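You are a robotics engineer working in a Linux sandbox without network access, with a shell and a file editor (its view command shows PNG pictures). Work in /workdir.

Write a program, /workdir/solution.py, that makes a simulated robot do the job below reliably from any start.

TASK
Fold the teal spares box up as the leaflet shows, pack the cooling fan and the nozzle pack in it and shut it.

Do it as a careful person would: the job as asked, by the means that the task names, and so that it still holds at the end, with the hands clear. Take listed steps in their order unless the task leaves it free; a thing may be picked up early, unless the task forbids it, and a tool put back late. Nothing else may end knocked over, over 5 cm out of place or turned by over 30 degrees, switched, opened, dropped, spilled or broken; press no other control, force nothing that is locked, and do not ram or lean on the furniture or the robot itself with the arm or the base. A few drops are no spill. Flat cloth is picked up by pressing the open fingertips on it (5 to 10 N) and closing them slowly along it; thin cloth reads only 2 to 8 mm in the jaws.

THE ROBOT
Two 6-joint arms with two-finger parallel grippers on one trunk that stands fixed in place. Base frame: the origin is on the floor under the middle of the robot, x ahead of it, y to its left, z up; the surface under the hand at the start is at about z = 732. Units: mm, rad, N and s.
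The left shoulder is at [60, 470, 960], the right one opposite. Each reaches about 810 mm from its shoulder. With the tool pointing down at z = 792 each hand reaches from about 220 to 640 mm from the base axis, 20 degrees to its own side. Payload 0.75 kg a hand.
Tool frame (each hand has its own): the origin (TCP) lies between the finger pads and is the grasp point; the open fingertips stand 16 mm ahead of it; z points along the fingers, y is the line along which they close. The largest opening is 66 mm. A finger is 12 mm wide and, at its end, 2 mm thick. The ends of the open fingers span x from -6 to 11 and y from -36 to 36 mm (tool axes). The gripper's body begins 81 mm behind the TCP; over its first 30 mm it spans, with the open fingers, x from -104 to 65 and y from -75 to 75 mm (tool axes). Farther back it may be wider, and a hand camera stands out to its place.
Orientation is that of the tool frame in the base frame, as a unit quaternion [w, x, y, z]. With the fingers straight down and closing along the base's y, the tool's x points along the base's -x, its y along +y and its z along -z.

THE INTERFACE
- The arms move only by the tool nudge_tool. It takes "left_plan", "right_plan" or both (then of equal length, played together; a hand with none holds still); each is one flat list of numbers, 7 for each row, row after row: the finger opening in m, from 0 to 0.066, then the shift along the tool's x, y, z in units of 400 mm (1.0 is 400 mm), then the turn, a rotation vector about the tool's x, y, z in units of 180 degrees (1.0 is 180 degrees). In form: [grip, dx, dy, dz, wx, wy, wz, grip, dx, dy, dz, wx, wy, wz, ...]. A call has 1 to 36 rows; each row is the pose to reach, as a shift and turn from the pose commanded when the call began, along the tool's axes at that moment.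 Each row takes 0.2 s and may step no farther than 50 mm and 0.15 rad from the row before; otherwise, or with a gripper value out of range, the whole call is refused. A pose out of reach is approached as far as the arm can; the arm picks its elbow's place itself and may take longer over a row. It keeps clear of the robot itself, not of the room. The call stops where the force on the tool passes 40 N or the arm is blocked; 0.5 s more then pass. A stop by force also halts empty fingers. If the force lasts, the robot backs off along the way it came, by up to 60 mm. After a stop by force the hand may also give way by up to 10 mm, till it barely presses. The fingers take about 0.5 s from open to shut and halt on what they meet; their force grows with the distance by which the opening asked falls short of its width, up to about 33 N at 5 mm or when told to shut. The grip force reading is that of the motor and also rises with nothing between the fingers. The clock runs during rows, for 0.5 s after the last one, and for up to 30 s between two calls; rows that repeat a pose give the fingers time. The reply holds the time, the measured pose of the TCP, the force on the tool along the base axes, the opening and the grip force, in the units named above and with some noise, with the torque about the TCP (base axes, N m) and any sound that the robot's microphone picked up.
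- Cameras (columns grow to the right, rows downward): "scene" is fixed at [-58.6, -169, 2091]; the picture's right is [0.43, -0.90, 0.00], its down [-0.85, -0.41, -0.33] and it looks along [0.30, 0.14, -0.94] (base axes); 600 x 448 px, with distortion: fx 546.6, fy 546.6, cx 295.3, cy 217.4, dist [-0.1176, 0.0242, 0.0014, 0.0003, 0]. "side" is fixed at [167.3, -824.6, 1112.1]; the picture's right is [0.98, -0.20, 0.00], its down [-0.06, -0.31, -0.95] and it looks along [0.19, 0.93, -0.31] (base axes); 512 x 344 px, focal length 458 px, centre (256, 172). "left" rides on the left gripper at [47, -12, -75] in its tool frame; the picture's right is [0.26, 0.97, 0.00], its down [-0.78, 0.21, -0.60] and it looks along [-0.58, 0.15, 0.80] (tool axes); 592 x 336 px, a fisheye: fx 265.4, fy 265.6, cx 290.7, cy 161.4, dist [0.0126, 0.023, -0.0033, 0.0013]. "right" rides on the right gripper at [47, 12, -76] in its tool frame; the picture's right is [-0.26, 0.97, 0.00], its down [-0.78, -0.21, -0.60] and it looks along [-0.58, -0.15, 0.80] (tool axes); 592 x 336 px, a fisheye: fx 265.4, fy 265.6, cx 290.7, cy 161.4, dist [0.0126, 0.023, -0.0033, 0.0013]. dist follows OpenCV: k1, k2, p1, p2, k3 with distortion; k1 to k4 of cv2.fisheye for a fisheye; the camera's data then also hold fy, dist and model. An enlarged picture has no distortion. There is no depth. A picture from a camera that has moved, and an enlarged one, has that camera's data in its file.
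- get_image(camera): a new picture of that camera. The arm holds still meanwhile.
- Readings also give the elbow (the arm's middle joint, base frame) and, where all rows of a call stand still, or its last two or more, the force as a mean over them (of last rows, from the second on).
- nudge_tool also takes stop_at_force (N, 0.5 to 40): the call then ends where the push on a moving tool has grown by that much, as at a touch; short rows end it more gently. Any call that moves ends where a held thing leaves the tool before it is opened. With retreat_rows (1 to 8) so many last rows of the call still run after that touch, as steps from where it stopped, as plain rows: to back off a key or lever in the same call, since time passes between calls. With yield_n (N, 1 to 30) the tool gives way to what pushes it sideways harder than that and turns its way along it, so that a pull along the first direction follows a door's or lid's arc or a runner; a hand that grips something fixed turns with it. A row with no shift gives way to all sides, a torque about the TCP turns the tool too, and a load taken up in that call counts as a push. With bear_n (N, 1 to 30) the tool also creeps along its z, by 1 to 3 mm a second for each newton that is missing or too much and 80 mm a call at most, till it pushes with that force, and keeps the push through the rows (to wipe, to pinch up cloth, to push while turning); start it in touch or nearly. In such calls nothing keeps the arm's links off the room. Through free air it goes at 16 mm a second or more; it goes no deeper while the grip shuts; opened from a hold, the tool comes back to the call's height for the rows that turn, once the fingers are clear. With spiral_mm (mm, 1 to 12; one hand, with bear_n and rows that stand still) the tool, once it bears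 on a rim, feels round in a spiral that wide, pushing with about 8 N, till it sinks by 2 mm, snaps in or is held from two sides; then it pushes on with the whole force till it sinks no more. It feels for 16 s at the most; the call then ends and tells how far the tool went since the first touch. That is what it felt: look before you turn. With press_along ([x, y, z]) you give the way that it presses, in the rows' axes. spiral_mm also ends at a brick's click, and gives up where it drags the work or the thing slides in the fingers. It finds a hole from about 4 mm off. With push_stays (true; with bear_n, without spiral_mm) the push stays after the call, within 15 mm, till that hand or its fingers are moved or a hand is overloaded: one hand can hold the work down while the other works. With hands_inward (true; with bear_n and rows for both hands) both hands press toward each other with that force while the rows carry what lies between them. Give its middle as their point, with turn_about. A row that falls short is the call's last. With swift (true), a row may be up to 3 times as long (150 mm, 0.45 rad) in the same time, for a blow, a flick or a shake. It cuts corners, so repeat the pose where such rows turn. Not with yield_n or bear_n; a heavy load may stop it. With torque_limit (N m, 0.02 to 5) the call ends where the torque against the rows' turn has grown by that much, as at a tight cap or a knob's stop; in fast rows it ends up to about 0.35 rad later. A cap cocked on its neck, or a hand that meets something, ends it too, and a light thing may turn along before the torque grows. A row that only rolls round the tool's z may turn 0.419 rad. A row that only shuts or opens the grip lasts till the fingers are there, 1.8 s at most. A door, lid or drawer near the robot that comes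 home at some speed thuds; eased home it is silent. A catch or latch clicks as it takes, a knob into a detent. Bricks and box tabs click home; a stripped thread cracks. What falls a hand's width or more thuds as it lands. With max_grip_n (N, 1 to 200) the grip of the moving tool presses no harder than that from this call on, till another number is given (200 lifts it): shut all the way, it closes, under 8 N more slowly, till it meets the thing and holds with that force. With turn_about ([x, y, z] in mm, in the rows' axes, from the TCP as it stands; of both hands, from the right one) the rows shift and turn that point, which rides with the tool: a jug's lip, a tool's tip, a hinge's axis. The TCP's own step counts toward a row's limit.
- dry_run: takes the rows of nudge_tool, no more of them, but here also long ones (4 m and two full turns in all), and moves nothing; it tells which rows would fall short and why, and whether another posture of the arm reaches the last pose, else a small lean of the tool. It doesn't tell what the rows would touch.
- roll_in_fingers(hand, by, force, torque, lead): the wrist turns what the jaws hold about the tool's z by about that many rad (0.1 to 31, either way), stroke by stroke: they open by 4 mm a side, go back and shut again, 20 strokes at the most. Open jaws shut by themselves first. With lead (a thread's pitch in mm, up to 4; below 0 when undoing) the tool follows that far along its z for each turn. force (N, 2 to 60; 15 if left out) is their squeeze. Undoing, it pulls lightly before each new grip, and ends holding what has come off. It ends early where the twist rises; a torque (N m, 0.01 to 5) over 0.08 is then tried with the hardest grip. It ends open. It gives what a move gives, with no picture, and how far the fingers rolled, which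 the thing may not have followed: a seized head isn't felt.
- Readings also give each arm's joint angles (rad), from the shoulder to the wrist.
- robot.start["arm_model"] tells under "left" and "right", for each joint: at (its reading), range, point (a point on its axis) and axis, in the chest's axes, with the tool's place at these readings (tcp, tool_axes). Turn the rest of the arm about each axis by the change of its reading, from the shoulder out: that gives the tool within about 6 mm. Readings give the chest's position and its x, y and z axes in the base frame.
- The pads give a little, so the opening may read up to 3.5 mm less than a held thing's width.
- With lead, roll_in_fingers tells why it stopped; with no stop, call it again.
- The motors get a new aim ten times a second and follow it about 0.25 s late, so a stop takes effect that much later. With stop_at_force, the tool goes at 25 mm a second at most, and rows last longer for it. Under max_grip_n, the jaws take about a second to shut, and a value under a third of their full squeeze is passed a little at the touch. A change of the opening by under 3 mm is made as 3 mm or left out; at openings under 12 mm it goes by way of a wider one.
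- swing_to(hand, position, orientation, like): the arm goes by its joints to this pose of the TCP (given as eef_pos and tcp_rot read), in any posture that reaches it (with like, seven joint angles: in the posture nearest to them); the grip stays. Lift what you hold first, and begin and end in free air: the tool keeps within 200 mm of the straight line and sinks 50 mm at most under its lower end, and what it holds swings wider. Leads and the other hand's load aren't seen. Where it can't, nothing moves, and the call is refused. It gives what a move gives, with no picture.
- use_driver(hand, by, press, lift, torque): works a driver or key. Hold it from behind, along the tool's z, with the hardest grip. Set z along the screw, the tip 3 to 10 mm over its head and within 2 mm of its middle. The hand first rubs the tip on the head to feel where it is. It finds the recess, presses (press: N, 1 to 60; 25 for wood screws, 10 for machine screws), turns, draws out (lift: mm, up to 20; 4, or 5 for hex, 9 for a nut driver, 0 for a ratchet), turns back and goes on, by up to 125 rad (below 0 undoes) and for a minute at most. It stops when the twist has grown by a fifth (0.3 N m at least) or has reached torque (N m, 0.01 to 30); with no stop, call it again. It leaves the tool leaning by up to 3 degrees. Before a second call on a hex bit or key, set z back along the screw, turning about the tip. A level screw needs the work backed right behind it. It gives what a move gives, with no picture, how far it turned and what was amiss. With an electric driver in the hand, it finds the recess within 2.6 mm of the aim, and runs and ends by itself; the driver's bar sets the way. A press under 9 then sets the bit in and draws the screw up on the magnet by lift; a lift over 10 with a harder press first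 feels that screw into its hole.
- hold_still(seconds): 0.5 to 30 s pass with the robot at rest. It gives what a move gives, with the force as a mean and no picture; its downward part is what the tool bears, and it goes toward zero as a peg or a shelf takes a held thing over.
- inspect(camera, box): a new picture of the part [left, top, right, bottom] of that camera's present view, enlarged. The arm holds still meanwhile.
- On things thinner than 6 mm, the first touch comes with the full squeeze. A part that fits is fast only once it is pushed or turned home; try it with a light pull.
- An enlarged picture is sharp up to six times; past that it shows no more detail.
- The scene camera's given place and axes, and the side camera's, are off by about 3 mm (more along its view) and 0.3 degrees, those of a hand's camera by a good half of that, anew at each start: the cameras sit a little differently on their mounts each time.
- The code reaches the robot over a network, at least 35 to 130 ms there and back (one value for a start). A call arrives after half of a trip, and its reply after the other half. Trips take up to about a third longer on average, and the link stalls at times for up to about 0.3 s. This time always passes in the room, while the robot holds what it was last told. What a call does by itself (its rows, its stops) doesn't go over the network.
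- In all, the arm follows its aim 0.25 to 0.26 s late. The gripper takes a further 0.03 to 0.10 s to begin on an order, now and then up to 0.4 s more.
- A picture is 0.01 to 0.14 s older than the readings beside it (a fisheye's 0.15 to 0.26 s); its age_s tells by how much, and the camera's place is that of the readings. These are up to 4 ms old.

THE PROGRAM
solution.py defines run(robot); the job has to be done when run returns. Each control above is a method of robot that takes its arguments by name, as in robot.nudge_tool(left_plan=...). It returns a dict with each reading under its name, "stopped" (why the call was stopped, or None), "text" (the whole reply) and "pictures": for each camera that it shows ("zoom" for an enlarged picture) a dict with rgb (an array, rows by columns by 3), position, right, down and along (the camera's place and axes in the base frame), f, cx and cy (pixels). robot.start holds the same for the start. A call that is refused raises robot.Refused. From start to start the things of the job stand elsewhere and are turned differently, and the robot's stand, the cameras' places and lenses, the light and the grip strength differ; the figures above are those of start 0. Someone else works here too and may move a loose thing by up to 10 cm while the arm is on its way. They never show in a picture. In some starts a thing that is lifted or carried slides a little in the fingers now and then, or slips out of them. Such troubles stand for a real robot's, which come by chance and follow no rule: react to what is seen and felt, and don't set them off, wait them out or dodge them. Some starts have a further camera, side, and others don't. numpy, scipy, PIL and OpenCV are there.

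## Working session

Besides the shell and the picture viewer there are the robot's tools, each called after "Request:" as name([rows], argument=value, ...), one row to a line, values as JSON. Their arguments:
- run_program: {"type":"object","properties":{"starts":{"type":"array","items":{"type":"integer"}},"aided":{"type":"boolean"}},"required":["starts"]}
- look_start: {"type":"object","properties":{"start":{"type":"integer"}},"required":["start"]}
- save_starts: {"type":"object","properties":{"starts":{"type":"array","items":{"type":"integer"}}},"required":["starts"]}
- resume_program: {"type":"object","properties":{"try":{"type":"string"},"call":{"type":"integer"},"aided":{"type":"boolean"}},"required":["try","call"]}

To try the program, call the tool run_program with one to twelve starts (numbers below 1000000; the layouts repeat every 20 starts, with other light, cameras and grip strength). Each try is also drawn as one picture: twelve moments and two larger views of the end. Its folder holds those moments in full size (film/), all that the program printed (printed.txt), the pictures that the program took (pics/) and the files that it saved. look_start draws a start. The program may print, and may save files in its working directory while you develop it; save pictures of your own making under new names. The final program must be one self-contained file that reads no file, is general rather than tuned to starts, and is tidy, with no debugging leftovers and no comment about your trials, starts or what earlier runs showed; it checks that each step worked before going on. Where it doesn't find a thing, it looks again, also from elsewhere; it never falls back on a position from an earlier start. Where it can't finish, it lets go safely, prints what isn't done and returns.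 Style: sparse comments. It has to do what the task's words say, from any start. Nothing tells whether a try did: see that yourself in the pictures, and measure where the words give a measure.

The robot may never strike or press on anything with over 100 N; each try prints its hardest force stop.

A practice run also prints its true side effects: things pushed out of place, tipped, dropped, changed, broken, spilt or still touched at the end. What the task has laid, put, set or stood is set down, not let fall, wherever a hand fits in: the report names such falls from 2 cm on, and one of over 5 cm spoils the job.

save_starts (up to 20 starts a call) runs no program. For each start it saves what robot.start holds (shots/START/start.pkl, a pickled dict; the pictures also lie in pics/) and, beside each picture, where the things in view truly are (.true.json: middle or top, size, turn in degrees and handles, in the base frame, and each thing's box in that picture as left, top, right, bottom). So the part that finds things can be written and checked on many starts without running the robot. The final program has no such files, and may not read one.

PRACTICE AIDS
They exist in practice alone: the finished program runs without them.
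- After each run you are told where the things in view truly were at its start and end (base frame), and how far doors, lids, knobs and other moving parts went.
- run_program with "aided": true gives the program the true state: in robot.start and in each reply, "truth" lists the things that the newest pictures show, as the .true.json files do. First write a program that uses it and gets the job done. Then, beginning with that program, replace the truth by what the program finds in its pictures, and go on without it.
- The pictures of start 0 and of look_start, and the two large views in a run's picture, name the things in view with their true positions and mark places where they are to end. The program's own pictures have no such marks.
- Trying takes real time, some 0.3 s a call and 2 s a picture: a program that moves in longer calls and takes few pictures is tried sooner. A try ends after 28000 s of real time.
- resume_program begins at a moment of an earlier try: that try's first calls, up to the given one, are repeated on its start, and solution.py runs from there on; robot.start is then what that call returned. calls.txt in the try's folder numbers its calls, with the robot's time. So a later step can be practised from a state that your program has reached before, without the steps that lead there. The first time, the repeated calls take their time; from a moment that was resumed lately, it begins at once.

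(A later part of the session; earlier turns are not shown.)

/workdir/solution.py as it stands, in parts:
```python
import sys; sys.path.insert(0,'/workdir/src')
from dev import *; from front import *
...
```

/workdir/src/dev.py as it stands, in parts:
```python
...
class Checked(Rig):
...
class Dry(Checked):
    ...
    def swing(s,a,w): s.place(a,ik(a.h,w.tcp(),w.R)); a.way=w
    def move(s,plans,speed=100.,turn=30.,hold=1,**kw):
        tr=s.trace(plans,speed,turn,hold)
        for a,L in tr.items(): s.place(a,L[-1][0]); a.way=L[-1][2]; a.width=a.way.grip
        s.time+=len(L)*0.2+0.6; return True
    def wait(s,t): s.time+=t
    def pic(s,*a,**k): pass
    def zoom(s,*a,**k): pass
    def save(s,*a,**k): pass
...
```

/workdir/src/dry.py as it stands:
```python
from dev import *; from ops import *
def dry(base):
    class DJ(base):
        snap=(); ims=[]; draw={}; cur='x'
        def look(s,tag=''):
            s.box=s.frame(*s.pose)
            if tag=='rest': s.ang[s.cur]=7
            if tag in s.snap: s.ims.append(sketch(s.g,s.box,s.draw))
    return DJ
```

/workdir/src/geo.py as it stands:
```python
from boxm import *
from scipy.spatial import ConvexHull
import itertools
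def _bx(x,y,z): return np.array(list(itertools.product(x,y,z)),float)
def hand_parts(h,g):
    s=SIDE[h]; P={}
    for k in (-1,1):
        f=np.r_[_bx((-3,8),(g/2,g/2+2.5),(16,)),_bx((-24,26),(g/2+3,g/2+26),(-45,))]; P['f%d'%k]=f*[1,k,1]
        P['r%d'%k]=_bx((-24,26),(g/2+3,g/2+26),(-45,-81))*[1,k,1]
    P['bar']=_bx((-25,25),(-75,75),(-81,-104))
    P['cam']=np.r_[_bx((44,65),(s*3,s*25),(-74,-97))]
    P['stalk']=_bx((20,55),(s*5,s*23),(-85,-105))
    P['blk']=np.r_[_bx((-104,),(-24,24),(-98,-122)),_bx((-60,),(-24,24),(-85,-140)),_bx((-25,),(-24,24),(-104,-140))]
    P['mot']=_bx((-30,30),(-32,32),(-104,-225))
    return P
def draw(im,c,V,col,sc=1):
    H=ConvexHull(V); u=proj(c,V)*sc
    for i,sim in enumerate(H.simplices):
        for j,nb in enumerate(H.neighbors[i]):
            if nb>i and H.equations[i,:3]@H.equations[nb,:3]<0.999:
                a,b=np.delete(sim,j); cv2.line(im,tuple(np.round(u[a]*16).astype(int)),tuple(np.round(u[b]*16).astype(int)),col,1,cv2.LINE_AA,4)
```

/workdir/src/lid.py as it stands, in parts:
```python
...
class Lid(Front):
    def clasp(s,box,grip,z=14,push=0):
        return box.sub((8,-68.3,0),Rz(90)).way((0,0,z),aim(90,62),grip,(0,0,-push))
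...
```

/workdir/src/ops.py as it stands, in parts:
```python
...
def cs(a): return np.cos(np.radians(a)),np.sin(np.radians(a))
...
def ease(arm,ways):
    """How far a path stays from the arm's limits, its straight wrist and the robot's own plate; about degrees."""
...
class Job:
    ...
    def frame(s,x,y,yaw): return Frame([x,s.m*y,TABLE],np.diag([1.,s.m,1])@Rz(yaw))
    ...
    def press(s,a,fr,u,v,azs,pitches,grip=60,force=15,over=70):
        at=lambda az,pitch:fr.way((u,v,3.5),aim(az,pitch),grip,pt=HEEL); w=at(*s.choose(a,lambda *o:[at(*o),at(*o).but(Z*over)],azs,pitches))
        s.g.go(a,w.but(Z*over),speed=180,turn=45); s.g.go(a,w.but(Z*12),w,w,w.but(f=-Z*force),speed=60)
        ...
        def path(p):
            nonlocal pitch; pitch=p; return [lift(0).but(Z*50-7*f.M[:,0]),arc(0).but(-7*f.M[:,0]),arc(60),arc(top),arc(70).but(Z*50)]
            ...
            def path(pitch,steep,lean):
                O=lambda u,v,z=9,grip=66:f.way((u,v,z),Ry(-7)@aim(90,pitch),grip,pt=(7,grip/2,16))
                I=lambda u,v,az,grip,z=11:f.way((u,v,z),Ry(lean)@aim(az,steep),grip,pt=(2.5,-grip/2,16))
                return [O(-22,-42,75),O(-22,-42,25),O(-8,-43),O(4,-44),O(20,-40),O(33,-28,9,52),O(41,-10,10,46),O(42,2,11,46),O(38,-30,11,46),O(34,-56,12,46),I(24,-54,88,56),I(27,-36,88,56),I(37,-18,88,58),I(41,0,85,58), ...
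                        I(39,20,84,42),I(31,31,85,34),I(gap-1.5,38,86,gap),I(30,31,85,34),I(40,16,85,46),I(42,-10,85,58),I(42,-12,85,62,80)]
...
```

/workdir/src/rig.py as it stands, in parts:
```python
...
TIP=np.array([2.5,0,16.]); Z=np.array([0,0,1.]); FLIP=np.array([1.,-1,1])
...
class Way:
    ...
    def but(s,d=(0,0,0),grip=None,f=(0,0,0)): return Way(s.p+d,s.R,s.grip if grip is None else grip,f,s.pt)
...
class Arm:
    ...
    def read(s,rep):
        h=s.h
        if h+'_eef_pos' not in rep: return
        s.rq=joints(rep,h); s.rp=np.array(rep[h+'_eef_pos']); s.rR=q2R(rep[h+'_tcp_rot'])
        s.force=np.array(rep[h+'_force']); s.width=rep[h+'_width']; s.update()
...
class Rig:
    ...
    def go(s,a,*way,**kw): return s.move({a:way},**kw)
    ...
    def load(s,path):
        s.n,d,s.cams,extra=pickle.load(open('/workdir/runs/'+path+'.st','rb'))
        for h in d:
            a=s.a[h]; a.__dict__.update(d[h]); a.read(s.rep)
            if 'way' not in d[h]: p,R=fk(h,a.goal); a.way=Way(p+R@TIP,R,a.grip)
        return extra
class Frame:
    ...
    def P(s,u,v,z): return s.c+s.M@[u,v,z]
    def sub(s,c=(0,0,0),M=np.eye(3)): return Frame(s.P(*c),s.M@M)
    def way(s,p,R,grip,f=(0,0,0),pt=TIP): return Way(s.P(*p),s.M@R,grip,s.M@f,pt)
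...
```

```bash
cd /workdir; cat > /tmp/e.py <<'E'
import sys; sys.path.insert(0,'/workdir/src')
from dry import *; from lid import *
g=Dry(); j=dry(Lid)(g)
def edge(W,d,s,b,grip,k=1):
    c,sn=cs(b); z=np.array([-sn,-c,0]); x=k*np.array([-c,sn,0])
    return W.way((d,s,0),np.c_[x,np.cross(z,x),z],grip)
def lid(box,al): return box.sub((0,71.6,1.5),Rx(al)).sub((0,53,0))
def wing(box,su,b,al=52,k=1):
    L=lid(box,al).sub(M=np.diag([su,1,1.]))
    return [edge(L.sub((82,0,0),Ry(-t)),22,85,b,0,k) for t in (115,90,60,30,0)]+[edge(L.sub((82,0,10),Ry(t)),d,85,b,0,k) for t,d in ((20,40),(10,-45))]
def flap(box,b,su,k):
    return [edge(lid(box,al).sub((0,133,0),Rx(t)).sub(M=np.array([[0,su,0],[1,0,0],[0,0,1.]])),18,25,b,0,k) for t,al in ((0,52),(30,46),(60,40),(100,35))]
def lift(box,p,az):
    f=box.sub((0,71.6,1.5),Rz(-90)); return [f.way((x,0,z),aim(az,p),40) for x,z in ((-255,9),(-212,12),(-145,122),(0,120))]
def close(box,p,az):
    f=box.sub((0,71.6,1.5),Rz(-90)); return [f.way((x,0,z),aim(az,p),40) for x,z in ((0,120),(60,120),(100,56))]
for yaw in (159,175,190):
  for x,y in ((405,30),(430,70),(400,90),(440,120)):
    b=j.frame(x,y,yaw); B=j.B; best=lambda f,*r:max((round(ease(B,f(*o))),o) for o in product(*r))
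    print(yaw,x,y,'near',best(lambda be,k:wing(b,1,be,k=k),(30,45),(1,)),'far',best(lambda be,k:wing(b,-1,be,k=k),(30,45),(1,)),'flap',best(lambda *o:flap(b,*o),(50,70,90),(1,-1),(1,-1)),'lift',best(lambda *o:lift(b,*o),(42,50),(0,25,-25)),'close',best(lambda *o:close(b,*o),(42,55),(0,25,-25)))
E
python3 /tmp/e.py
```

```text
159 405 30 near (-10, (30, 1)) far (20, (30, 1)) flap (7, (90, -1, 1)) lift (9, (50, 25)) close (15, (42, 25))
159 430 70 near (-8, (30, 1)) far (19, (30, 1)) flap (3, (70, 1, -1)) lift (18, (50, 25)) close (9, (55, 0))
159 400 90 near (-12, (30, 1)) far (20, (30, 1)) flap (4, (70, 1, 1)) lift (8, (50, 25)) close (9, (55, 0))
159 440 120 near (-8, (30, 1)) far (1, (30, 1)) flap (0, (50, 1, -1)) lift (20, (50, 25)) close (2, (42, 0))
175 405 30 near (-8, (30, 1)) far (2, (30, 1)) flap (14, (90, 1, 1)) lift (20, (50, 25)) close (17, (55, 0))
175 430 70 near (-8, (30, 1)) far (-22, (30, 1)) flap (6, (50, 1, -1)) lift (20, (50, 25)) close (11, (55, -25))
175 400 90 near (-8, (30, 1)) far (-16, (30, 1)) flap (1, (50, 1, -1)) lift (20, (50, 25)) close (11, (42, 0))
175 440 120 near (-8, (30, 1)) far (-17, (45, 1)) flap (8, (50, 1, -1)) lift (20, (50, 0)) close (-2, (42, 0))
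190 405 30 near (-11, (30, 1)) far (-19, (45, 1)) flap (16, (90, 1, 1)) lift (20, (50, 0)) close (14, (55, 0))
190 430 70 near (-8, (45, 1)) far (-27, (30, 1)) flap (16, (70, 1, 1)) lift (20, (50, 0)) close (10, (55, -25))
190 400 90 near (-10, (30, 1)) far (-22, (30, 1)) flap (12, (70, 1, 1)) lift (20, (50, 0)) close (10, (55, -25))
190 440 120 near (-13, (30, 1)) far (-20, (30, 1)) flap (3, (70, 1, 1)) lift (18, (50, -25)) close (4, (42, -25))
```

```bash
cd /workdir; cat >> /tmp/e.py <<'E'
print()
for pose in ((405,30,159),(420,50,170)):
  b=j.frame(*pose)
  for su in (1,-1):
    for be in (15,35,60):
      for k in (1,-1):
        W=wing(b,su,be,k=k); Q=[ik('right',w.tcp(),w.R) for w in W]
        print(pose[2],su,be,k,round(ease(j.B,W)),' '.join('/'.join(str(int(x)) for x in np.degrees(q[3:])) if q is not None else '-' for q in Q))
E
sed -i 's/^for yaw in (159,175,190):/for yaw in ():/' /tmp/e.py; python3 /tmp/e.py
```

```text
159 1 15 1 -5 22/32/-9 7/30/-14 -13/26/-19 -42/20/-17 -86/17/-1 -112/19/8 -102/9/-4
159 1 15 -1 -8 23/31/170 7/29/164 -13/25/159 -42/20/161 -86/16/178 -113/19/-172 -101/8/173
159 1 35 1 -14 17/61/-3 0/59/-8 -20/54/-11 -46/47/-7 -80/43/3 -102/47/10 -101/37/5
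159 1 35 -1 -10 17/60/175 0/59/171 -20/53/168 -47/47/171 -81/43/-176 -103/46/-169 -101/37/-175
159 1 60 1 -43 15/97/0 -2/95/-6 -24/87/-10 -47/78/-6 -74/72/4 -92/75/12 -93/67/7
159 1 60 -1 -27 15/96/179 -2/95/173 -24/87/170 -47/77/173 -74/72/-175 -92/75/-167 -93/67/-172
159 -1 15 1 18 10/31/-58 18/40/-43 28/47/-26 40/49/-10 53/48/3 61/48/14 62/41/10
159 -1 15 -1 -9 10/31/120 18/39/135 29/46/153 40/49/169 53/48/-176 61/47/-165 62/40/-169
159 -1 35 1 20 -13/53/-33 1/66/-27 17/76/-15 34/78/-3 51/74/5 63/72/11 62/65/7
159 -1 35 -1 -8 -13/53/146 1/66/152 17/75/163 34/77/176 51/74/-174 63/71/-168 63/65/-172
159 -1 60 1 -20 -25/85/-26 -8/105/-23 - - 55/105/13 68/99/15 64/93/9
159 -1 60 -1 -18 -25/85/153 -8/104/156 - 38/121/-168 55/105/-167 67/99/-164 64/93/-170
170 1 15 1 -11 27/41/-27 17/35/-39 5/26/-53 -11/13/-64 -125/3/20 -173/11/49 92/5/145
170 1 15 -1 -11 28/40/151 18/35/139 5/25/124 -10/13/113 -128/2/-157 -176/10/-128 86/5/-29
170 1 35 1 -14 15/69/-16 1/62/-23 -19/49/-27 -50/36/-19 -101/31/8 -132/39/22 -127/26/14
170 1 35 -1 -9 16/68/163 1/61/156 -19/48/151 -50/35/159 -102/31/-172 -132/39/-158 -127/25/-165
170 1 60 1 -37 10/107/-10 -7/97/-18 -28/80/-20 -55/66/-10 -90/62/9 -113/70/21 -112/59/13
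170 1 60 -1 -16 10/106/168 -7/96/160 -28/80/159 -55/65/168 -91/62/-170 -113/70/-158 -113/59/-166
170 -1 15 1 20 17/40/-75 20/51/-54 27/61/-32 35/64/-11 45/63/7 51/62/21 52/54/13
170 -1 15 -1 -7 17/40/103 20/51/124 27/60/147 35/64/168 45/62/-172 51/62/-158 52/54/-166
170 -1 35 1 -5 -10/57/-49 1/76/-39 16/96/-20 32/104/2 47/93/15 56/88/24 54/80/13
170 -1 35 -1 -9 -10/56/129 1/75/140 16/94/158 32/101/-179 47/92/-165 56/87/-156 54/79/-166
170 -1 60 1 -28 -27/86/-40 - - - - - 64/111/26
170 -1 60 -1 -27 -27/85/139 - - - - - 63/110/-154
```

```bash
cd /workdir; python3 - <<'E'
src=open('/tmp/e.py').read().split('for yaw in ()')[0]
exec(src)
B=j.B; best=lambda f,*r:max((round(ease(B,f(*o))),o) for o in product(*r))
for yaw in (150,160,170):
  for x,y in ((430,0),(450,0),(430,40),(455,40),(445,80)):
    b=j.frame(x,y,yaw)
    print(yaw,x,y,'near',best(lambda be,al:wing(b,1,be,al),(25,35),(50,58)),'far',best(lambda be,al:wing(b,-1,be,al),(25,35),(50,58)),'flap',best(lambda *o:flap(b,*o),(50,70,90),(1,-1),(1,-1)),'lift',best(lambda *o:lift(b,*o),(42,50),(0,25,-25)),'close',best(lambda *o:close(b,*o),(42,55),(0,25,-25)),'F',round(ease(j.F,[j.clasp(b,0),b.way((0,10,3),aim(90,70),60)])))
E
```

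```text
150 430 0 near (-2, (25, 58)) far (20, (35, 58)) flap (10, (70, 1, -1)) lift (-6, (50, 25)) close (18, (42, 25)) F 2
150 450 0 near (5, (25, 58)) far (20, (35, 58)) flap (7, (70, 1, 1)) lift (3, (50, 25)) close (16, (42, 25)) F -3
150 430 40 near (-2, (25, 58)) far (20, (35, 50)) flap (6, (70, 1, 1)) lift (-6, (50, 25)) close (14, (42, 25)) F 4
150 455 40 near (6, (25, 58)) far (20, (35, 50)) flap (4, (70, 1, 1)) lift (6, (50, 25)) close (11, (55, -25)) F 5
150 445 80 near (2, (25, 58)) far (20, (35, 50)) flap (2, (50, 1, 1)) lift (1, (50, 25)) close (7, (42, -25)) F 1
160 430 0 near (4, (25, 58)) far (20, (35, 50)) flap (12, (90, 1, 1)) lift (14, (50, 25)) close (15, (42, 25)) F 5
160 450 0 near (3, (25, 58)) far (20, (25, 58)) flap (10, (90, 1, 1)) lift (18, (50, 25)) close (14, (55, 0)) F 1
160 430 40 near (5, (25, 58)) far (20, (25, 58)) flap (4, (90, 1, 1)) lift (17, (50, 25)) close (13, (55, 0)) F 4
160 455 40 near (5, (25, 58)) far (20, (25, 50)) flap (10, (50, 1, -1)) lift (20, (50, 25)) close (11, (55, 0)) F 7
160 445 80 near (6, (25, 58)) far (20, (25, 50)) flap (5, (50, 1, -1)) lift (20, (50, 25)) close (5, (55, -25)) F 2
170 430 0 near (-5, (35, 58)) far (15, (25, 50)) flap (15, (90, 1, 1)) lift (20, (50, 25)) close (19, (55, 0)) F 7
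170 450 0 near (-5, (35, 58)) far (11, (25, 50)) flap (13, (90, 1, 1)) lift (20, (50, 25)) close (16, (55, 0)) F 4
170 430 40 near (-5, (35, 58)) far (13, (25, 50)) flap (8, (50, 1, -1)) lift (20, (50, 25)) close (13, (55, 0)) F 7
170 455 40 near (-5, (35, 58)) far (3, (25, 50)) flap (9, (50, 1, -1)) lift (20, (50, 25)) close (13, (42, 0)) F 8
170 445 80 near (-2, (25, 58)) far (-1, (25, 50)) flap (12, (50, 1, -1)) lift (20, (50, 25)) close (8, (42, 0)) F 3
```

```bash
cd /workdir; cat > src/lid.py <<'E'
from front import *
class Lid(Front):
    def clasp(s,box,grip,z=14,push=0):
        return box.sub((8,-68.3,0),Rz(90)).way((0,0,z),aim(90,62),grip,(0,0,-push))
    def raise_back(s):
        g=s.g; hold,work=s.F,s.B; box=s.frame(445,40,160); f=box.sub((0,71.6,1.5),Rz(-90))
        tilted=box.sub((0,-73,2),Rx(8)).sub((0,73,0))
        at=lambda x,z,pitch=48:f.way((x,0,z),aim(20,pitch),40)
        def arc(a):
            c,sn=cs(a); r=np.interp(a,(10,40,90),(212,190,120)); return at(-r*c,r*sn,np.interp(a,(30,90),(48,40)))
        g.move({hold:[s.clasp(s.box,40,90)],work:[at(-275,90)]},speed=180,turn=45); g.move({hold:[s.clasp(s.box,40)],work:[at(-275,9)]},speed=80)
        g.go(hold,s.clasp(s.box,0),hold=4); s.look('grabbed'); print(hold.width)
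        g.go(hold,s.clasp(s.box.sub((0,0,4),Rx(3)),0),s.clasp(tilted,0),speed=40,turn=10); s.look('tilted'); g.pic(work.h,'l1')
        g.go(work,at(-214,10),speed=60); s.look('under')
        g.go(hold,s.clasp(box,0),s.clasp(box,0,push=10),speed=40,turn=10); s.look('down')
        for a0,a1 in ((8,45),(45,75),(75,92)):
            g.go(work,*[arc(a) for a in np.linspace(a0,a1,5)],speed=90); s.look('arc')
        g.wait(7); s.look('held')
        g.go(work,at(-60,110,40),at(-130,100,42),at(-200,110,46),speed=90); s.look('rest')
        g.go(hold,s.clasp(box,30),s.clasp(box,30,90))
    def lid(s,slope): return s.box.sub((0,71.6,1.5),Rx(slope)).sub((0,53,0))
    def edge(s,W,d,along,skew,grip,n=0,pt=TIP):
        c,sn=cs(skew); z=np.array([-sn,-c,0]); x=np.array([-c,sn,0])
        return W.way((d,along,n),np.c_[x,np.cross(z,x),z],grip,pt=pt)
    def fold_wing(s,su):
        g=s.g; work=s.B; s.look(); rest=s.ang['back']; side=np.diag([su,1,1.]); skew=28
        W=lambda slope,t:s.lid(slope).sub(M=side).sub((82,0,0),Ry(-t))
        hold=lambda slope,t,grip=0,back=0:s.edge(W(slope,t),24+back*0.8,86+back*0.6,skew,grip)
        g.go(work,hold(rest,0,60,90),speed=150,turn=45); g.go(work,hold(rest,0,60),speed=80); g.go(work,hold(rest,0),hold=3); s.look('grip'); print(work.width)
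        for t in (60,115):
            g.go(work,hold(rest+3,t-30),hold(rest+3,t),turn=35); s.look('turn'); print(work.width)
        g.pic(s.F.h,'w%d'%su); g.wait(3)
        g.go(work,hold(rest+3,90),hold(rest,62),hold(rest,62,40),hold(rest,62,40,50),turn=35); s.look('rest')
E
cat > /tmp/d.py <<'E'
import sys; sys.path.insert(0,'/workdir/src')
from dry import *; from lid import *
g=Dry(); j=dry(Lid)(g); j.pose=np.array([405,25,159.]); j.look()
g.swing(j.B,j.box.way((0,130,130),aim(-90,55),30)); g.swing(j.F,j.box.way((0,-66,90),aim(90,88),50))
j.raise_back(); j.pose=np.array([445,40,160.]); j.look(); j.ang['back']=52
j.press(j.F,j.box,0,0,(90,100,80),(70,64,76),force=20,over=90)
j.fold_wing(1); j.fold_wing(-1)
print(g.time,j.chosen)
E
python3 /tmp/d.py
cat > solution.py <<'E'
import sys; sys.path.insert(0,'/workdir/src')
from dev import *; from lid import *
def run(robot):
    g=Checked(robot); g.load('037_start12/locked'); s=j=Lid(g)
    g.zoom('scene',[400,30,732],110); j.look('start')
    j.raise_back(); j.look()
    j.press(j.F,j.box,0,0,(90,100,80),(70,64,76),force=20,over=90); g.save('back'); g.zoom('scene',j.box.P(0,100,50),200,'l2')
    j.fold_wing(1)
E
```

```text
0.0
TIGHT raise_back:13 {'q5': '15 '}
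TIGHT fold_wing:29 {'q5': '11 '}
0.0
0.0
0.0
0.0
0.0
0.0
74.2 [('l', (90, 70), 9.9)]
```

Request:
resume_program(try="037_start12", call=169, aided=true)

```text
start 12: the program crashed; ended at 376 s after 17 calls; force stops 0; side effects: spares box is still touched; picture: runs/038_start12/film.png
truly, at the start (base frame, mm): teal spares box middle [383.0, 12.0, 733.0], turned 166.0 degrees; cooling fan middle [305.0, 317.0, 742.0], turned -106.0 degrees; teal spares box inside top [382.0, 11.0, 735.0], turned 166.0 degrees; nozzle pack middle [529.0, -314.0, 741.0], turned -128.0 degrees; teal spares box right front ear middle [297.0, 135.0, 733.0], turned to -0.0 degrees (shut 90.0, open 0.0); teal spares box front wall middle [407.0, 108.0, 733.0], turned to -0.0 degrees (shut 90.0, open 0.0); teal spares box wall top middle [414.0, 137.0, 733.0], turned to -0.0 degrees (shut 90.0, open 0.0); teal spares box back wall middle [358.0, -83.0, 733.0], turned to -0.0 degrees (shut 90.0, open 0.0); teal spares box inner wall middle [421.0, 165.0, 733.0], turned to -0.0 degrees (shut 90.0, open 0.0); teal spares box lid middle [336.0, -173.0, 733.0], turned to -0.0 degrees (shut 90.0, open 0.0); teal spares box right side middle [273.0, 40.0, 733.0], turned to -0.0 degrees (shut 90.0, open 0.0); teal spares box right back ear middle [249.0, -54.0, 733.0], turned to 0.0 degrees (shut 90.0, open 0.0); teal spares box right lid wing middle [236.0, -151.0, 733.0], turned to 0.0 degrees (shut 90.0, open 0.0); teal spares box left back ear middle [468.0, -110.0, 733.0], turned to 0.0 degrees (shut 90.0, open 0.0); teal spares box left lid wing middle [434.0, -201.0, 733.0], turned to 0.0 degrees (shut 90.0, open 0.0); teal spares box lid flap middle [314.0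, -259.0, 733.0], turned to 0.0 degrees (shut 90.0, open 0.0)
truly, at the end (base frame, mm): teal spares box middle [448.0, 48.0, 733.0], turned 161.0 degrees; cooling fan middle [305.0, 317.0, 742.0], turned -106.0 degrees; teal spares box inside top [447.0, 46.0, 735.0], turned 161.0 degrees; nozzle pack middle [529.0, -314.0, 741.0], turned -128.0 degrees; teal spares box inner wall middle [469.0, 109.0, 760.0], turned to 90.1 degrees (shut 90.0, open 0.0); teal spares box front wall middle [471.0, 116.0, 760.0], turned to 89.5 degrees (shut 90.0, open 0.0); teal spares box wall top middle [470.0, 113.0, 787.0], turned to 89.2 degrees (shut 90.0, open 0.0); teal spares box right back ear middle [372.0, 5.0, 760.0], turned to 95.4 degrees (shut 90.0, open 0.0); teal spares box lid flap middle [381.0, -146.0, 866.0], turned to 1.3 degrees (shut 90.0, open 0.0); teal spares box right side middle [366.0, 76.0, 760.0], turned to 89.3 degrees (shut 90.0, open 0.0); teal spares box left back ear middle [479.0, -34.0, 759.0], turned to 93.2 degrees (shut 90.0, open 0.0); teal spares box left side middle [529.0, 20.0, 760.0], turned to 91.3 degrees (shut 90.0, open 0.0); teal spares box right front ear middle [416.0, 131.0, 760.0], turned to 89.6 degrees (shut 90.0, open 0.0); teal spares box back wall middle [416.0, -45.0, 733.0], turned to 0.0 degrees (shut 90.0, open 0.0); teal spares box lid middle [396.0, -103.0, 790.0], turned to 58.3 degrees (shut 90.0, open 0.0); teal spares box left lid wing middle [491.0, -138.0, 793.0], turned to 0.3 degrees (shut 90.0, open 0.0)
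truly, parts that move: teal spares box right front ear turns from 90 (shut) to 0 (open) degrees: -0 at the start, -0 to 89.9 on the way, 89.6 at the end; teal spares box front wall turns from 90 (shut) to 0 (open) degrees: -0 at the start, -0 to 90.2 on the way, 89.5 at the end; teal spares box wall top turns from 90 (shut) to 0 (open) degrees: -0 at the start, -0 to 90.6 on the way, 89.2 at the end; teal spares box back wall turns from 90 (shut) to 0 (open) degrees: -0 at the start, -1.1 to 7.9 on the way, 0 at the end; teal spares box inner wall turns from 90 (shut) to 0 (open) degrees: -0 at the start, -0 to 98.8 on the way, 90.1 at the end; teal spares box lid turns from 90 (shut) to 0 (open) degrees: -0 at the start, -0.2 to 110.6 on the way, 58.3 at the end; teal spares box right side turns from 90 (shut) to 0 (open) degrees: -0 at the start, -0 to 89.3 on the way, 89.3 at the end; teal spares box right back ear turns from 90 (shut) to 0 (open) degrees: 0 at the start, 0 to 95.6 on the way, 95.4 at the end
rside': 89, 'lside': 91, 'rbear': 96, 'lbear': 93, 'rfear': 90, 'front': 90, 'top': 90, 'inner': 89} F [ 1  0 -2] [-1  0 -3] B [1 2 2] [-2 -2 -1]
grabbed 173 [405.9  23.  159.3]  {'inner': 90} F [ 0  1 -1] [ 2 -1  2] B [ 1  2 -1] [2 1 2]
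8.5
TIGHT raise_back:13 {'q5': '15 '}
tilted 174 [445.3  43.2 160. ] 7 {'back': -1} F [ 3 -1 -2] [ 4 -2  1] B [ 0  1 -1] [2 2 2]
under 176 [452.4  51.9 159.9] 7 {} F [ -1 -12  -4] [ 4 -8  1] B [-2  7 -5] [ 0 11  3]
down 177 [450.   49.1 160.3]  {'lid': 7} F [  0 -12  -2] [-3 -5 11] B [-2  6 -4] [ 0 10  4]
arc 178 [450.2  49.3 160.5]  {'lid': 46, 'flap': 4} F [  0 -12  -2] [-4 -5 13] B [ 0  2 -3] [3 5 2]
arc 179 [450.2  49.1 160.5]  {'back': 8, 'lid': 89, 'flap': 2} F [  0 -12  -2] [-3 -5 13] B [ 0  1 -1] [2 5 1]
arc 180 [450.2  49.1 160.5]  {'lid': 110} F [  0 -12  -2] [-4 -4 12] B [0 1 0] [3 5 1]
held 181 [449.9  48.5 160.7]  {} F [  1 -11  -2] [-3 -5 12] B [ 0 -1  0] [1 3 2]
rest 182 [449.7  48.6 160.8]  {'back': 0, 'lid': 60} F [  1 -11  -2] [-3 -5 13] B [-2  0  1] [-3 -4 -2]
SAVED back 185
Traceback (most recent call last):
  File "solution.py", line 8, in run
    j.fold_wing(1)
    ~~~~~~~~~~~^^^
  File "/workdir/src/lid.py", line 29, in fold_wing
    g.go(work,hold(rest,0,60,90),speed=150,turn=45); g.go(work,hold(rest,0,60),speed=80); g.go(work,hold(rest,0),hold=3); s.look('grip'); print(work.width)
    ~~~~^^^^^^^^^^^^^^^^^^^^^^^^^^^^^^^^^^^^^^^^^^^
  File "/workdir/src/rig.py", line 93, in go
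    def go(s,a,*way,**kw): return s.move({a:way},**kw)
                                  ~~~~~~^^^^^^^^^^^^^^
  File "/workdir/src/rig.py", line 67, in move
    tr=s.trace(plans,speed,turn,hold); n=len(next(iter(tr.values()))); k=0
  File "/workdir/src/dev.py", line 59, in trace
    tr=super().trace(*a); f=[x for x in traceback.extract_stack() if any(k in x.filename for k in ('ops','front','lid','pack','job')) or 'solution' in x.filename or 'tmp' in x.filename][-1]
  File "/workdir/src/rig.py", line 62, in trace
    if q is None or not okq(q-a.off,0.02): raise Unreachable(f'{a.h} hand cannot reach {w.p.round()} {q}')
                                           ^^^^^^^^^^^^^^^^^^^^^^^^^^^^^^^^^^^^^^^^^^^^^^^^^^^^^^^^^^^^^^^
rig.Unreachable: right hand cannot reach [ 265. -176.  784.] [ 1.   0.6  2.7 -3.   1.2  2.1]
```

```bash
cd /workdir; python3 - <<'E'
src=open('/tmp/e.py').read().split('for yaw in ()')[0]
exec(src)
B=j.B; best=lambda f,*r:sorted(((round(ease(B,f(*o))),o) for o in product(*r)),reverse=True)[:2]
def fl(box,b,su,k,u):
    out=[]
    for tau,al,t in ((22,0,8),(0,45,0),(0,68,-5),(0,92,-12)):
        bx=box.sub((0,-73,0),Rx(tau)).sub((0,73,0))
        out.append(edge(lid(bx,al).sub((0,133,0),Rx(t)).sub(M=np.array([[0,su,0],[1,0,0],[0,0,1.]])),18,u*su,b,0,k))
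    return out
def wg(box,b,su,k,top):
    out=[]
    for tau,al in ((22,0),(0,45),(0,top)):
        bx=box.sub((0,-73,0),Rx(tau)).sub((0,73,0))
        out.append(edge(lid(bx,al).sub(M=np.diag([su,1,1.])).sub((82,0,0)),24,86,b,0,k))
    return out
for yaw in (160,175):
  for x,y in ((405,20),(430,0),(445,40)):
    b=j.frame(x,y,yaw)
    print(yaw,x,y,'flap',best(lambda *o:fl(b,*o),(60,75,90),(1,-1),(1,-1),(0,40)),'wing',[best(lambda *o:wg(b,*o,t),(5,15,28),(1,-1),(1,))[0] for t in (68,80,92)])
E
```

```text
160 405 20 flap [(20, (75, -1, -1, 40)), (20, (75, -1, -1, 0))] wing [(20, (28, -1, 1)), (20, (5, -1, 1)), (-16, (5, -1, 1))]
160 430 0 flap [(20, (75, -1, -1, 40)), (19, (75, -1, -1, 0))] wing [(20, (28, -1, 1)), (20, (5, -1, 1)), (-6, (5, 1, 1))]
160 445 40 flap [(11, (90, 1, 1, 0)), (11, (90, -1, -1, 0))] wing [(20, (15, -1, 1)), (4, (5, -1, 1)), (-2, (5, 1, 1))]
175 405 20 flap [(20, (90, 1, 1, 40)), (20, (90, 1, 1, 0))] wing [(20, (5, -1, 1)), (3, (5, -1, 1)), (1, (5, 1, 1))]
175 430 0 flap [(20, (90, 1, 1, 40)), (20, (90, 1, 1, 0))] wing [(20, (5, -1, 1)), (3, (5, 1, 1)), (-6, (5, 1, 1))]
175 445 40 flap [(15, (90, 1, 1, 40)), (15, (90, -1, -1, 40))] wing [(5, (5, 1, 1)), (-8, (15, 1, 1)), (5, (5, 1, 1))]
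```

View /workdir/runs/038_start12/l2.png

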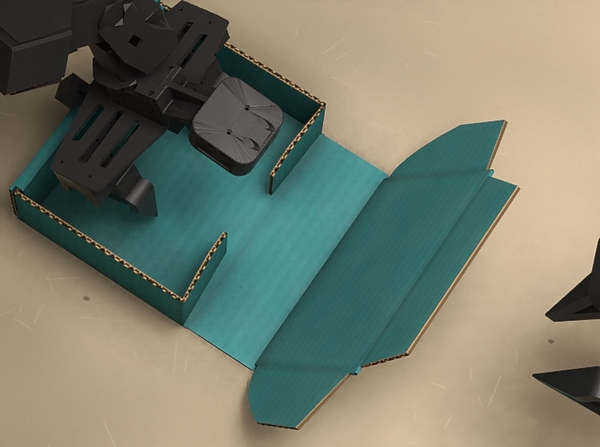

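```bash
cd /workdir; cat > src/lid.py <<'E'
from front import *
def lid(box,slope): return box.sub((0,71.6,1.5),Rx(slope)).sub((0,53,0))
class Lid(Front):
    def clasp(s,box,grip,z=14,push=0):
        return box.sub((8,-68.3,0),Rz(90)).way((0,0,z),aim(90,62),grip,(0,0,-push))
    def flap(s,L,fold,grip=0,d=16,pull=0):
        return L.sub((0,133,0),Rx(fold)).way((0,d,0),np.array([[1.,0,0],[0,0,-1],[0,1,0]]),grip,(0,pull,0))
    def raise_back(s):
        g=s.g; hold,work=s.F,s.B; box=s.frame(445,40,160)
        tilt=lambda t:box.sub((0,-73,1),Rx(t)).sub((0,73,0)); low=lid(tilt(22),-2)
        g.go(hold,s.clasp(s.box,40,90),speed=180,turn=45); g.go(hold,s.clasp(s.box,40),speed=80)
        g.go(hold,s.clasp(s.box,0),hold=4); s.look('grabbed'); print(hold.width)
        g.go(work,s.flap(low,8,66,90).but(Z*60),speed=180,turn=45); g.go(work,s.flap(low,8,66,90))
        g.go(hold,s.clasp(s.box.sub((0,0,4),Rx(3)),0),s.clasp(tilt(8),0),s.clasp(tilt(22),0),speed=50,turn=15); s.look('tilted'); g.pic(work.h,'l1')
        g.go(work,s.flap(low,8,66),speed=80); g.go(work,s.flap(low,8),hold=4); s.look('grip'); print(work.width)
        T=np.linspace(0,1,5)
        g.move({hold:[s.clasp(tilt(22*(1-t)),0) for t in T]+[s.clasp(box,0,push=10)],work:[s.flap(lid(tilt(22*(1-t)),38*t),8*(1-t),pull=1) for t in T]},speed=60,turn=15); s.look('down')
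        for a0,a1 in ((38,66),(66,93)):
            g.go(work,*[s.flap(lid(box,a),np.interp(a,(45,93),(0,-8)),pull=2) for a in np.linspace(a0,a1,5)],speed=90); s.look('arc')
        g.wait(7); s.look('held')
        g.go(work,*[s.flap(lid(box,a),np.interp(a,(54,93),(0,-8))) for a in np.linspace(93,54,5)],speed=110)
        g.go(work,s.flap(lid(box,54),0,50),s.flap(lid(box,54),0,50,70)); s.look('rest')
    def edge(s,W,d,along,skew,grip,n=0,pt=TIP):
        c,sn=cs(skew); z=np.array([-sn,-c,0]); x=np.array([-c,sn,0])
        return W.way((d,along,n),np.c_[x,np.cross(z,x),z],grip,pt=pt)
    def fold_wing(s,su):
        g=s.g; work=s.B; s.look(); rest=s.ang['back']; side=np.diag([su,1,1.]); skew=28
        W=lambda slope,t:lid(s.box,slope).sub(M=side).sub((82,0,0),Ry(-t))
        hold=lambda slope,t,grip=0,back=0:s.edge(W(slope,t),24+back*0.5,86+back*0.86,skew,grip)
        g.go(work,hold(rest,0,60,125),speed=150,turn=45); g.go(work,hold(rest,0,60),speed=80); g.go(work,hold(rest,0),hold=3); s.look('grip'); print(work.width)
        for t in (60,115):
            g.go(work,hold(rest+3,t-30),hold(rest+3,t),turn=35); s.look('turn'); print(work.width)
        g.pic(s.F.h,'w%d'%su); g.wait(3)
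        g.go(work,hold(rest+3,90),hold(rest,62),hold(rest,62,40),hold(rest,62,40,70),turn=35); s.look('rest')
E
sed -i 's/^j.press(j.F.*//' /tmp/d.py; python3 /tmp/d.py
cat > solution.py <<'E'
import sys; sys.path.insert(0,'/workdir/src')
from dev import *; from lid import *
def run(robot):
    g=Checked(robot); g.load('037_start12/locked'); s=j=Lid(g)
    g.zoom('scene',[400,30,732],110); j.look('start')
    j.raise_back(); j.look()
    g.save('back'); g.zoom('scene',j.box.P(0,100,50),200,'l2')
    j.fold_wing(1)
E
```

```text
0.0
TIGHT raise_back:14 {'q5': '10 '}
0.0
TIGHT raise_back:17 {'q5': '10 '}
TIGHT raise_back:19 {'reach': '13 right'}
0.0
0.0
0.0
0.0
0.0
0.0
76.0 []
```

Request:
resume_program(try="037_start12", call=169, aided=true)

```text
start 12: the program ran to its end; ended at 401 s after 26 calls; force stops 0; side effects: spares box front is still touched; spares box inner is still touched; picture: runs/039_start12/film.png
truly, at the start (base frame, mm): teal spares box middle [383.0, 12.0, 733.0], turned 166.0 degrees; cooling fan middle [305.0, 317.0, 742.0], turned -106.0 degrees; teal spares box inside top [382.0, 11.0, 735.0], turned 166.0 degrees; nozzle pack middle [529.0, -314.0, 741.0], turned -128.0 degrees; teal spares box right front ear middle [297.0, 135.0, 733.0], turned to -0.0 degrees (shut 90.0, open 0.0); teal spares box front wall middle [407.0, 108.0, 733.0], turned to -0.0 degrees (shut 90.0, open 0.0); teal spares box wall top middle [414.0, 137.0, 733.0], turned to -0.0 degrees (shut 90.0, open 0.0); teal spares box back wall middle [358.0, -83.0, 733.0], turned to -0.0 degrees (shut 90.0, open 0.0); teal spares box inner wall middle [421.0, 165.0, 733.0], turned to -0.0 degrees (shut 90.0, open 0.0); teal spares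 box lid middle [336.0, -173.0, 733.0], turned to -0.0 degrees (shut 90.0, open 0.0); teal spares box right side middle [273.0, 40.0, 733.0], turned to -0.0 degrees (shut 90.0, open 0.0); teal spares box right back ear middle [249.0, -54.0, 733.0], turned to 0.0 degrees (shut 90.0, open 0.0); teal spares box right lid wing middle [236.0, -151.0, 733.0], turned to 0.0 degrees (shut 90.0, open 0.0); teal spares box left back ear middle [468.0, -110.0, 733.0], turned to 0.0 degrees (shut 90.0, open 0.0); teal spares box left lid wing middle [434.0, -201.0, 733.0], turned to 0.0 degrees (shut 90.0, open 0.0); teal spares box lid flap middle [314.0, -259.0, 733.0], turned to 0.0 degrees (shut 90.0, open 0.0)
truly, at the end (base frame, mm): teal spares box middle [444.0, 43.0, 733.0], turned 160.0 degrees; cooling fan middle [305.0, 317.0, 742.0], turned -106.0 degrees; teal spares box inside top [444.0, 42.0, 735.0], turned 160.0 degrees; nozzle pack middle [529.0, -314.0, 741.0], turned -128.0 degrees; teal spares box inner wall middle [466.0, 105.0, 760.0], turned to 90.0 degrees (shut 90.0, open 0.0); teal spares box front wall middle [468.0, 111.0, 760.0], turned to 89.9 degrees (shut 90.0, open 0.0); teal spares box wall top middle [467.0, 107.0, 786.0], turned to 90.6 degrees (shut 90.0, open 0.0); teal spares box right front ear middle [413.0, 127.0, 760.0], turned to 89.6 degrees (shut 90.0, open 0.0); teal spares box right side middle [363.0, 73.0, 760.0], turned to 89.3 degrees (shut 90.0, open 0.0); teal spares box left side middle [525.0, 14.0, 760.0], turned to 91.2 degrees (shut 90.0, open 0.0); teal spares box right back ear middle [368.0, 1.0, 760.0], turned to 95.5 degrees (shut 90.0, open 0.0); teal spares box left back ear middle [475.0, -38.0, 759.0],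 turned to 93.2 degrees (shut 90.0, open 0.0); teal spares box right lid wing middle [292.0, -79.0, 812.0], turned to 0.2 degrees (shut 90.0, open 0.0); teal spares box back wall middle [413.0, -44.0, 750.0], turned to 39.3 degrees (shut 90.0, open 0.0); teal spares box lid flap middle [367.0, -174.0, 867.0], turned to 0.1 degrees (shut 90.0, open 0.0); teal spares box lid middle [389.0, -111.0, 810.0], turned to 0.9 degrees (shut 90.0, open 0.0)
truly, parts that move: teal spares box right front ear turns from 90 (shut) to 0 (open) degrees: -0 at the start, -0 to 89.8 on the way, 89.6 at the end; teal spares box front wall turns from 90 (shut) to 0 (open) degrees: -0 at the start, -0 to 90.3 on the way, 89.9 at the end; teal spares box wall top turns from 90 (shut) to 0 (open) degrees: -0 at the start, -0 to 90.6 on the way, 90.6 at the end; teal spares box back wall turns from 90 (shut) to 0 (open) degrees: -0 at the start, -1.8 to 85.4 on the way, 39.3 at the end; teal spares box inner wall turns from 90 (shut) to 0 (open) degrees: -0 at the start, -0 to 90 on the way, 90 at the end; teal spares box lid turns from 90 (shut) to 0 (open) degrees: -0 at the start, -0.6 to 13.9 on the way, 0.9 at the end; teal spares box right side turns from 90 (shut) to 0 (open) degrees: -0 at the start, -0 to 89.3 on the way, 89.3 at the end; teal spares box right back ear turns from 90 (shut) to 0 (open) degrees: 0 at the start, 0 to 95.6 on the way, 95.5 at the end
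start 170 [405.4  24.7 159.4]  {'rside': 89, 'lside': 91, 'rbear': 96, 'lbear': 93, 'rfear': 90, 'front': 90, 'top': 90, 'inner': 89} F [ 1  0 -2] [-1  0 -3] B [1 2 2] [-2 -2 -1]
grabbed 173 [406.3  24.  159.4]  {'inner': 90} F [ 1 -1 -1] [ 2 -1  2] B [2 1 3] [ 0 -2 -1]
8.5
TIGHT raise_back:14 {'q5': '10 '}
tilted 176 [450.7  53.6 160.3] 21 {'back': -2} F [ 2  0 -2] [0 0 1] B [ 1  2 -4] [0 0 1]
grip 179 [450.3  53.1 160.1] 21 {'lid': 1, 'flap': 5} F [ 2 -1 -3] [0 0 4] B [0 0 0] [0 1 0]
2.0
TIGHT raise_back:17 {'q5': '10 '}
down 180 [446.   43.9 160.3] 1 {'lid': 14, 'flap': -1} F [ 3 -5 -2] [-2 -2  9] B [ 0  2 -4] [2 5 2]
arc 181 [445.5  43.7 160.3]  {'lid': 13, 'flap': -5} F [ 3 -5 -2] [-4 -1 11] B [-1  2 -1] [2 5 1]
TIGHT raise_back:19 {'reach': '13 right'}
arc 182 [445.4  43.7 160.5]  {'back': 84, 'lid': 9, 'flap': -8} F [ 3 -5 -2] [-2 -2 12] B [-2  2  3] [ 3 11 -1]
held 183 [445.1  43.6 160.4]  {'back': 85, 'lid': 8} F [ 3 -5 -2] [-2 -3 11] B [-2  1  3] [1 6 0]
rest 185 [444.7  43.6 160.1]  {'back': 39, 'lid': 1, 'flap': 0} F [ 3 -5 -2] [-2 -2 12] B [-1  0  0] [-3 -4 -1]
SAVED back 185
TIGHT fold_wing:30 {'plate': '-10 bar'}
NOTE 189 ["right hand out of reach, approached as far as the arm can: row 5 (row 5: the arm would meet the robot's body; short by 8.0 mm and 0.0 rad)"]
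TIGHT fold_wing:30 {'plate': '-10 bar'}
grip 190 [444.3  43.4 160.2]  {} F [ 4 -4 -2] [-3 -1 11] B [29 37 26] [0 3 2]
0.0
TIGHT fold_wing:32 {'plate': '-5 bar'}
turn 191 [444.3  43.4 160.2]  {} F [ 4 -4 -2] [-2  0 12] B [27 38 27] [ 1  4 -1]
0.0
turn 192 [444.3  43.4 160.2]  {} F [ 4 -4 -2] [-2 -2 12] B [28 36 29] [2 4 1]
0.0
rest 195 [444.1  43.2 160.4]  {} F [ 4 -4 -2] [-1 -2 12] B [28 38 30] [-1 -3 -2]
```

```bash
cd /workdir; python3 - <<'E'
src=open('/tmp/e.py').read().split('for yaw in ()')[0]
exec(src)
B=j.B; best=lambda f,*r:sorted(((round(ease(B,f(*o))),o) for o in product(*r)),reverse=True)[:1]
def wing(box,su,b):
    L=lambda al:lid(box,al).sub(M=np.diag([su,1,1.]))
    return [edge(L(al).sub((82,0,0),Ry(-t)),24,86,b,0) for t,al in ((115,50),(90,50),(60,48),(30,45),(0,38))]+[edge(L(38).sub((82,0,0)),24+30,86+50,b,0)]+[edge(L(42).sub((82,0,10),Ry(t)),d,85,b,0) for t,d in ((15,45),(10,-45))]
for su in (1,-1):
  for yaw in (135,150,165,180):
    print(su,yaw,[(x,y,*best(lambda be:wing(j.frame(x,y,yaw),su,be),(20,28,36))[0]) for x,y in ((420,0),(420,70),(450,20),(450,90),(480,30),(480,100))])
E
```

```text
1 135 [(420, 0, -24, (20,)), (420, 70, -24, (20,)), (450, 20, -20, (20,)), (450, 90, -20, (20,)), (480, 30, -19, (20,)), (480, 100, -19, (20,))]
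1 150 [(420, 0, -20, (20,)), (420, 70, -20, (20,)), (450, 20, -17, (20,)), (450, 90, -17, (20,)), (480, 30, -12, (20,)), (480, 100, -12, (20,))]
1 165 [(420, 0, -12, (20,)), (420, 70, -12, (20,)), (450, 20, -9, (20,)), (450, 90, -9, (20,)), (480, 30, -9, (20,)), (480, 100, -9, (20,))]
1 180 [(420, 0, -9, (20,)), (420, 70, -9, (20,)), (450, 20, -4, (20,)), (450, 90, -7, (20,)), (480, 30, -1, (20,)), (480, 100, -5, (36,))]
-1 135 [(420, 0, 20, (36,)), (420, 70, 20, (36,)), (450, 20, 20, (36,)), (450, 90, 20, (36,)), (480, 30, 20, (36,)), (480, 100, 20, (28,))]
-1 150 [(420, 0, 20, (36,)), (420, 70, 20, (36,)), (450, 20, 20, (36,)), (450, 90, 20, (28,)), (480, 30, 20, (28,)), (480, 100, 20, (28,))]
-1 165 [(420, 0, 20, (20,)), (420, 70, 20, (20,)), (450, 20, 18, (20,)), (450, 90, 15, (20,)), (480, 30, 13, (20,)), (480, 100, 6, (20,))]
-1 180 [(420, 0, 4, (20,)), (420, 70, -3, (20,)), (450, 20, -19, (28,)), (450, 90, -19, (28,)), (480, 30, -22, (20,)), (480, 100, -25, (20,))]
```

```bash
cd /workdir; python3 - <<'E'
src=open('/tmp/e.py').read().split('for yaw in ()')[0]
exec(src)
B=j.B; best=lambda f,*r:sorted(((round(ease(B,f(*o))),o) for o in product(*r)),reverse=True)[:1]
def wing(box,su,b):
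    L=lambda al:lid(box,al).sub(M=np.diag([su,1,1.]))
    return [edge(L(al).sub((82,0,0),Ry(-t)),24,86,b,0) for t,al in ((115,48),(90,48),(60,46),(30,44),(0,38))]+[edge(L(38).sub((82,0,0)),24+30,86+50,b,0)]+[edge(L(42).sub((82,0,10),Ry(t)),d,85,b,0) for t,d in ((15,45),(10,-45))]
for su in (1,):
  for yaw in (180,190,200,210,220):
    print(su,yaw,[(x,y,*best(lambda be:wing(j.frame(x,y,yaw),su,be),(20,28,36,45))[0]) for x,y in ((380,20),(380,90),(420,0),(420,70),(450,20),(450,90))])
E
```

```text
1 180 [(380, 20, -9, (20,)), (380, 90, -14, (20,)), (420, 0, -9, (20,)), (420, 70, -9, (20,)), (450, 20, -6, (20,)), (450, 90, -6, (20,))]
1 190 [(380, 20, -9, (20,)), (380, 90, -9, (20,)), (420, 0, 1, (20,)), (420, 70, -5, (20,)), (450, 20, -4, (28,)), (450, 90, 5, (20,))]
1 200 [(380, 20, 0, (28,)), (380, 90, -7, (28,)), (420, 0, -1, (36,)), (420, 70, -7, (36,)), (450, 20, 0, (36,)), (450, 90, 0, (28,))]
1 210 [(380, 20, -5, (36,)), (380, 90, -1, (36,)), (420, 0, -7, (36,)), (420, 70, -1, (36,)), (450, 20, -1, (45,)), (450, 90, -6, (20,))]
1 220 [(380, 20, -1, (45,)), (380, 90, -2, (36,)), (420, 0, 0, (45,)), (420, 70, -4, (28,)), (450, 20, -6, (20,)), (450, 90, -27, (20,))]
```

```bash
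cd /workdir; python3 - <<'E'
src=open('/tmp/e.py').read().split('for yaw in ()')[0]
exec(src)
B=j.B; best=lambda f,*r:sorted(((round(ease(B,f(*o))),o) for o in product(*r)),reverse=True)[:1]
def wing(box,su,b,k):
    L=lambda al:lid(box,al).sub(M=np.diag([su,1,1.]))
    return [edge(L(al).sub((82,0,0),Ry(-t)),27,90,b,0,k) for t,al in ((100,48),(60,48),(30,45),(10,40))]+[edge(L(40).sub((82,0,0),Ry(-10)),27+10,90+50,b,0,k)]+[edge(L(44).sub((82,0,10),Ry(t)),d,90,b,0,k) for t,d in ((20,45),(10,-35))]
for yaw in (160,170,180,190,200):
  for su in (1,-1):
    print(su,yaw,[(x,y,*best(lambda be,k:wing(j.frame(x,y,yaw),su,be,k),(8,15),(1,-1))[0]) for x,y in ((420,0),(420,70),(450,20),(450,90),(480,30),(480,100))])
E
```

```text
1 160 [(420, 0, -8, (15, -1)), (420, 70, -8, (15, -1)), (450, 20, -8, (15, 1)), (450, 90, -3, (15, -1)), (480, 30, -8, (15, 1)), (480, 100, -4, (15, 1))]
-1 160 [(420, 0, 20, (15, 1)), (420, 70, 20, (15, 1)), (450, 20, 20, (15, 1)), (450, 90, 20, (15, 1)), (480, 30, 20, (15, 1)), (480, 100, 20, (15, 1))]
1 170 [(420, 0, 0, (8, 1)), (420, 70, -5, (8, 1)), (450, 20, 1, (8, -1)), (450, 90, -3, (8, -1)), (480, 30, 3, (8, -1)), (480, 100, -1, (8, -1))]
-1 170 [(420, 0, 20, (15, 1)), (420, 70, 20, (15, 1)), (450, 20, 20, (8, 1)), (450, 90, 18, (8, 1)), (480, 30, 16, (8, 1)), (480, 100, 12, (8, 1))]
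1 180 [(420, 0, 13, (8, -1)), (420, 70, 8, (8, -1)), (450, 20, 14, (8, -1)), (450, 90, 10, (8, -1)), (480, 30, 16, (8, -1)), (480, 100, 12, (8, -1))]
-1 180 [(420, 0, 17, (8, 1)), (420, 70, 12, (8, 1)), (450, 20, 9, (8, 1)), (450, 90, 2, (8, 1)), (480, 30, -2, (8, 1)), (480, 100, -18, (8, -1))]
1 190 [(420, 0, 20, (8, -1)), (420, 70, 20, (8, -1)), (450, 20, 20, (8, -1)), (450, 90, 20, (8, -1)), (480, 30, 20, (8, -1)), (480, 100, 20, (8, -1))]
-1 190 [(420, 0, -1, (8, 1)), (420, 70, -17, (8, 1)), (450, 20, -18, (8, -1)), (450, 90, -16, (15, 1)), (480, 30, -28, (8, -1)), (480, 100, -27, (8, -1))]
1 200 [(420, 0, 20, (15, -1)), (420, 70, 20, (15, -1)), (450, 20, 20, (15, -1)), (450, 90, 20, (15, -1)), (480, 30, 20, (15, -1)), (480, 100, 20, (15, -1))]
-1 200 [(420, 0, -20, (8, -1)), (420, 70, -19, (15, -1)), (450, 20, -20, (15, 1)), (450, 90, -36, (8, -1)), (480, 30, -35, (15, 1)), (480, 100, -52, (8, 1))]
```

```bash
cd /workdir; python3 - <<'E'
s=open('src/lid.py').read()
s=s[:s.index('    def edge(')].replace('s.frame(445,40,160)','s.frame(420,0,180)').replace("g.go(work,s.flap(lid(box,54),0,50),s.flap(lid(box,54),0,50,70)); s.look('rest')","g.go(work,s.flap(lid(box,44),0),s.flap(lid(box,44),0,56)); s.look('rest')").replace("np.linspace(93,54,5)","np.linspace(97,54,5)").replace('(66,93)','(66,97)').replace('(45,93),(0,-8)','(45,97),(0,-10)').replace('(54,93),(0,-8)','(54,97),(0,-10)')
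s+='''    def fold_wing(s,su,gap=22):
        g=s.g; work=s.B; s.look(); rest=s.ang['back']; c,sn=cs(9); z=np.array([-sn,-c,0]); x=su*np.array([c,-sn,0]); R=np.c_[x,np.cross(z,x),z]
        H=lambda lift:lid(s.box,rest+lift).sub(M=np.diag([su,1,1.])).sub((82,0,0))
        hold=lambda t,grip=0,along=90,lift=0:H(lift).way((27*cs(t)[0],along,27*cs(t)[1]),Ry(-t)@R,grip)
        upper=lambda u,n,grip,roll,along=90:H(3).way((u,along,n),Ry(roll)@R,grip,pt=(2.5,su*grip/2,16))
        g.go(work,hold(0,56,142),speed=120); g.go(work,hold(0,56),speed=80); g.go(work,hold(0),hold=3); s.look('grip'); print(work.width)
        for t in (50,102):
            g.go(work,hold(t-25,lift=2),hold(t,lift=3),turn=35); s.look('turn'); print(work.width)
        g.wait(3)
        g.go(work,hold(78,lift=2),hold(55),hold(55,30),hold(55,30,142),turn=35); s.look('rest')
        g.go(work,upper(52,32,44,30,142),upper(52,32,44,30),turn=45); s.look('ready'); g.save('ready%d'%su)
        for w in (upper(15,32,42,30),upper(-6,28,34,20),upper(-22,25,28,10),upper(-36,gap-1.5,gap,0)):
            g.go(work,w,speed=40); s.look('push')
        g.pic(s.F.h,'w%d'%su); g.wait(7); s.look('held')
        g.go(work,upper(-36,52,58,0),upper(-36,52,58,0,142),speed=60); s.look('rest')
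'''
open('src/lid.py','w').write(s)
E
sed -i 's/445,40,160/420,0,180/; s/=52/=42/' /tmp/d.py; python3 /tmp/d.py
```

```text
0.0
TIGHT raise_back:14 {'q5': '10 '}
0.0
TIGHT raise_back:17 {'q5': '11 '}
0.0
0.0
0.0
0.0
0.0
0.0
105.00000000000001 []
```

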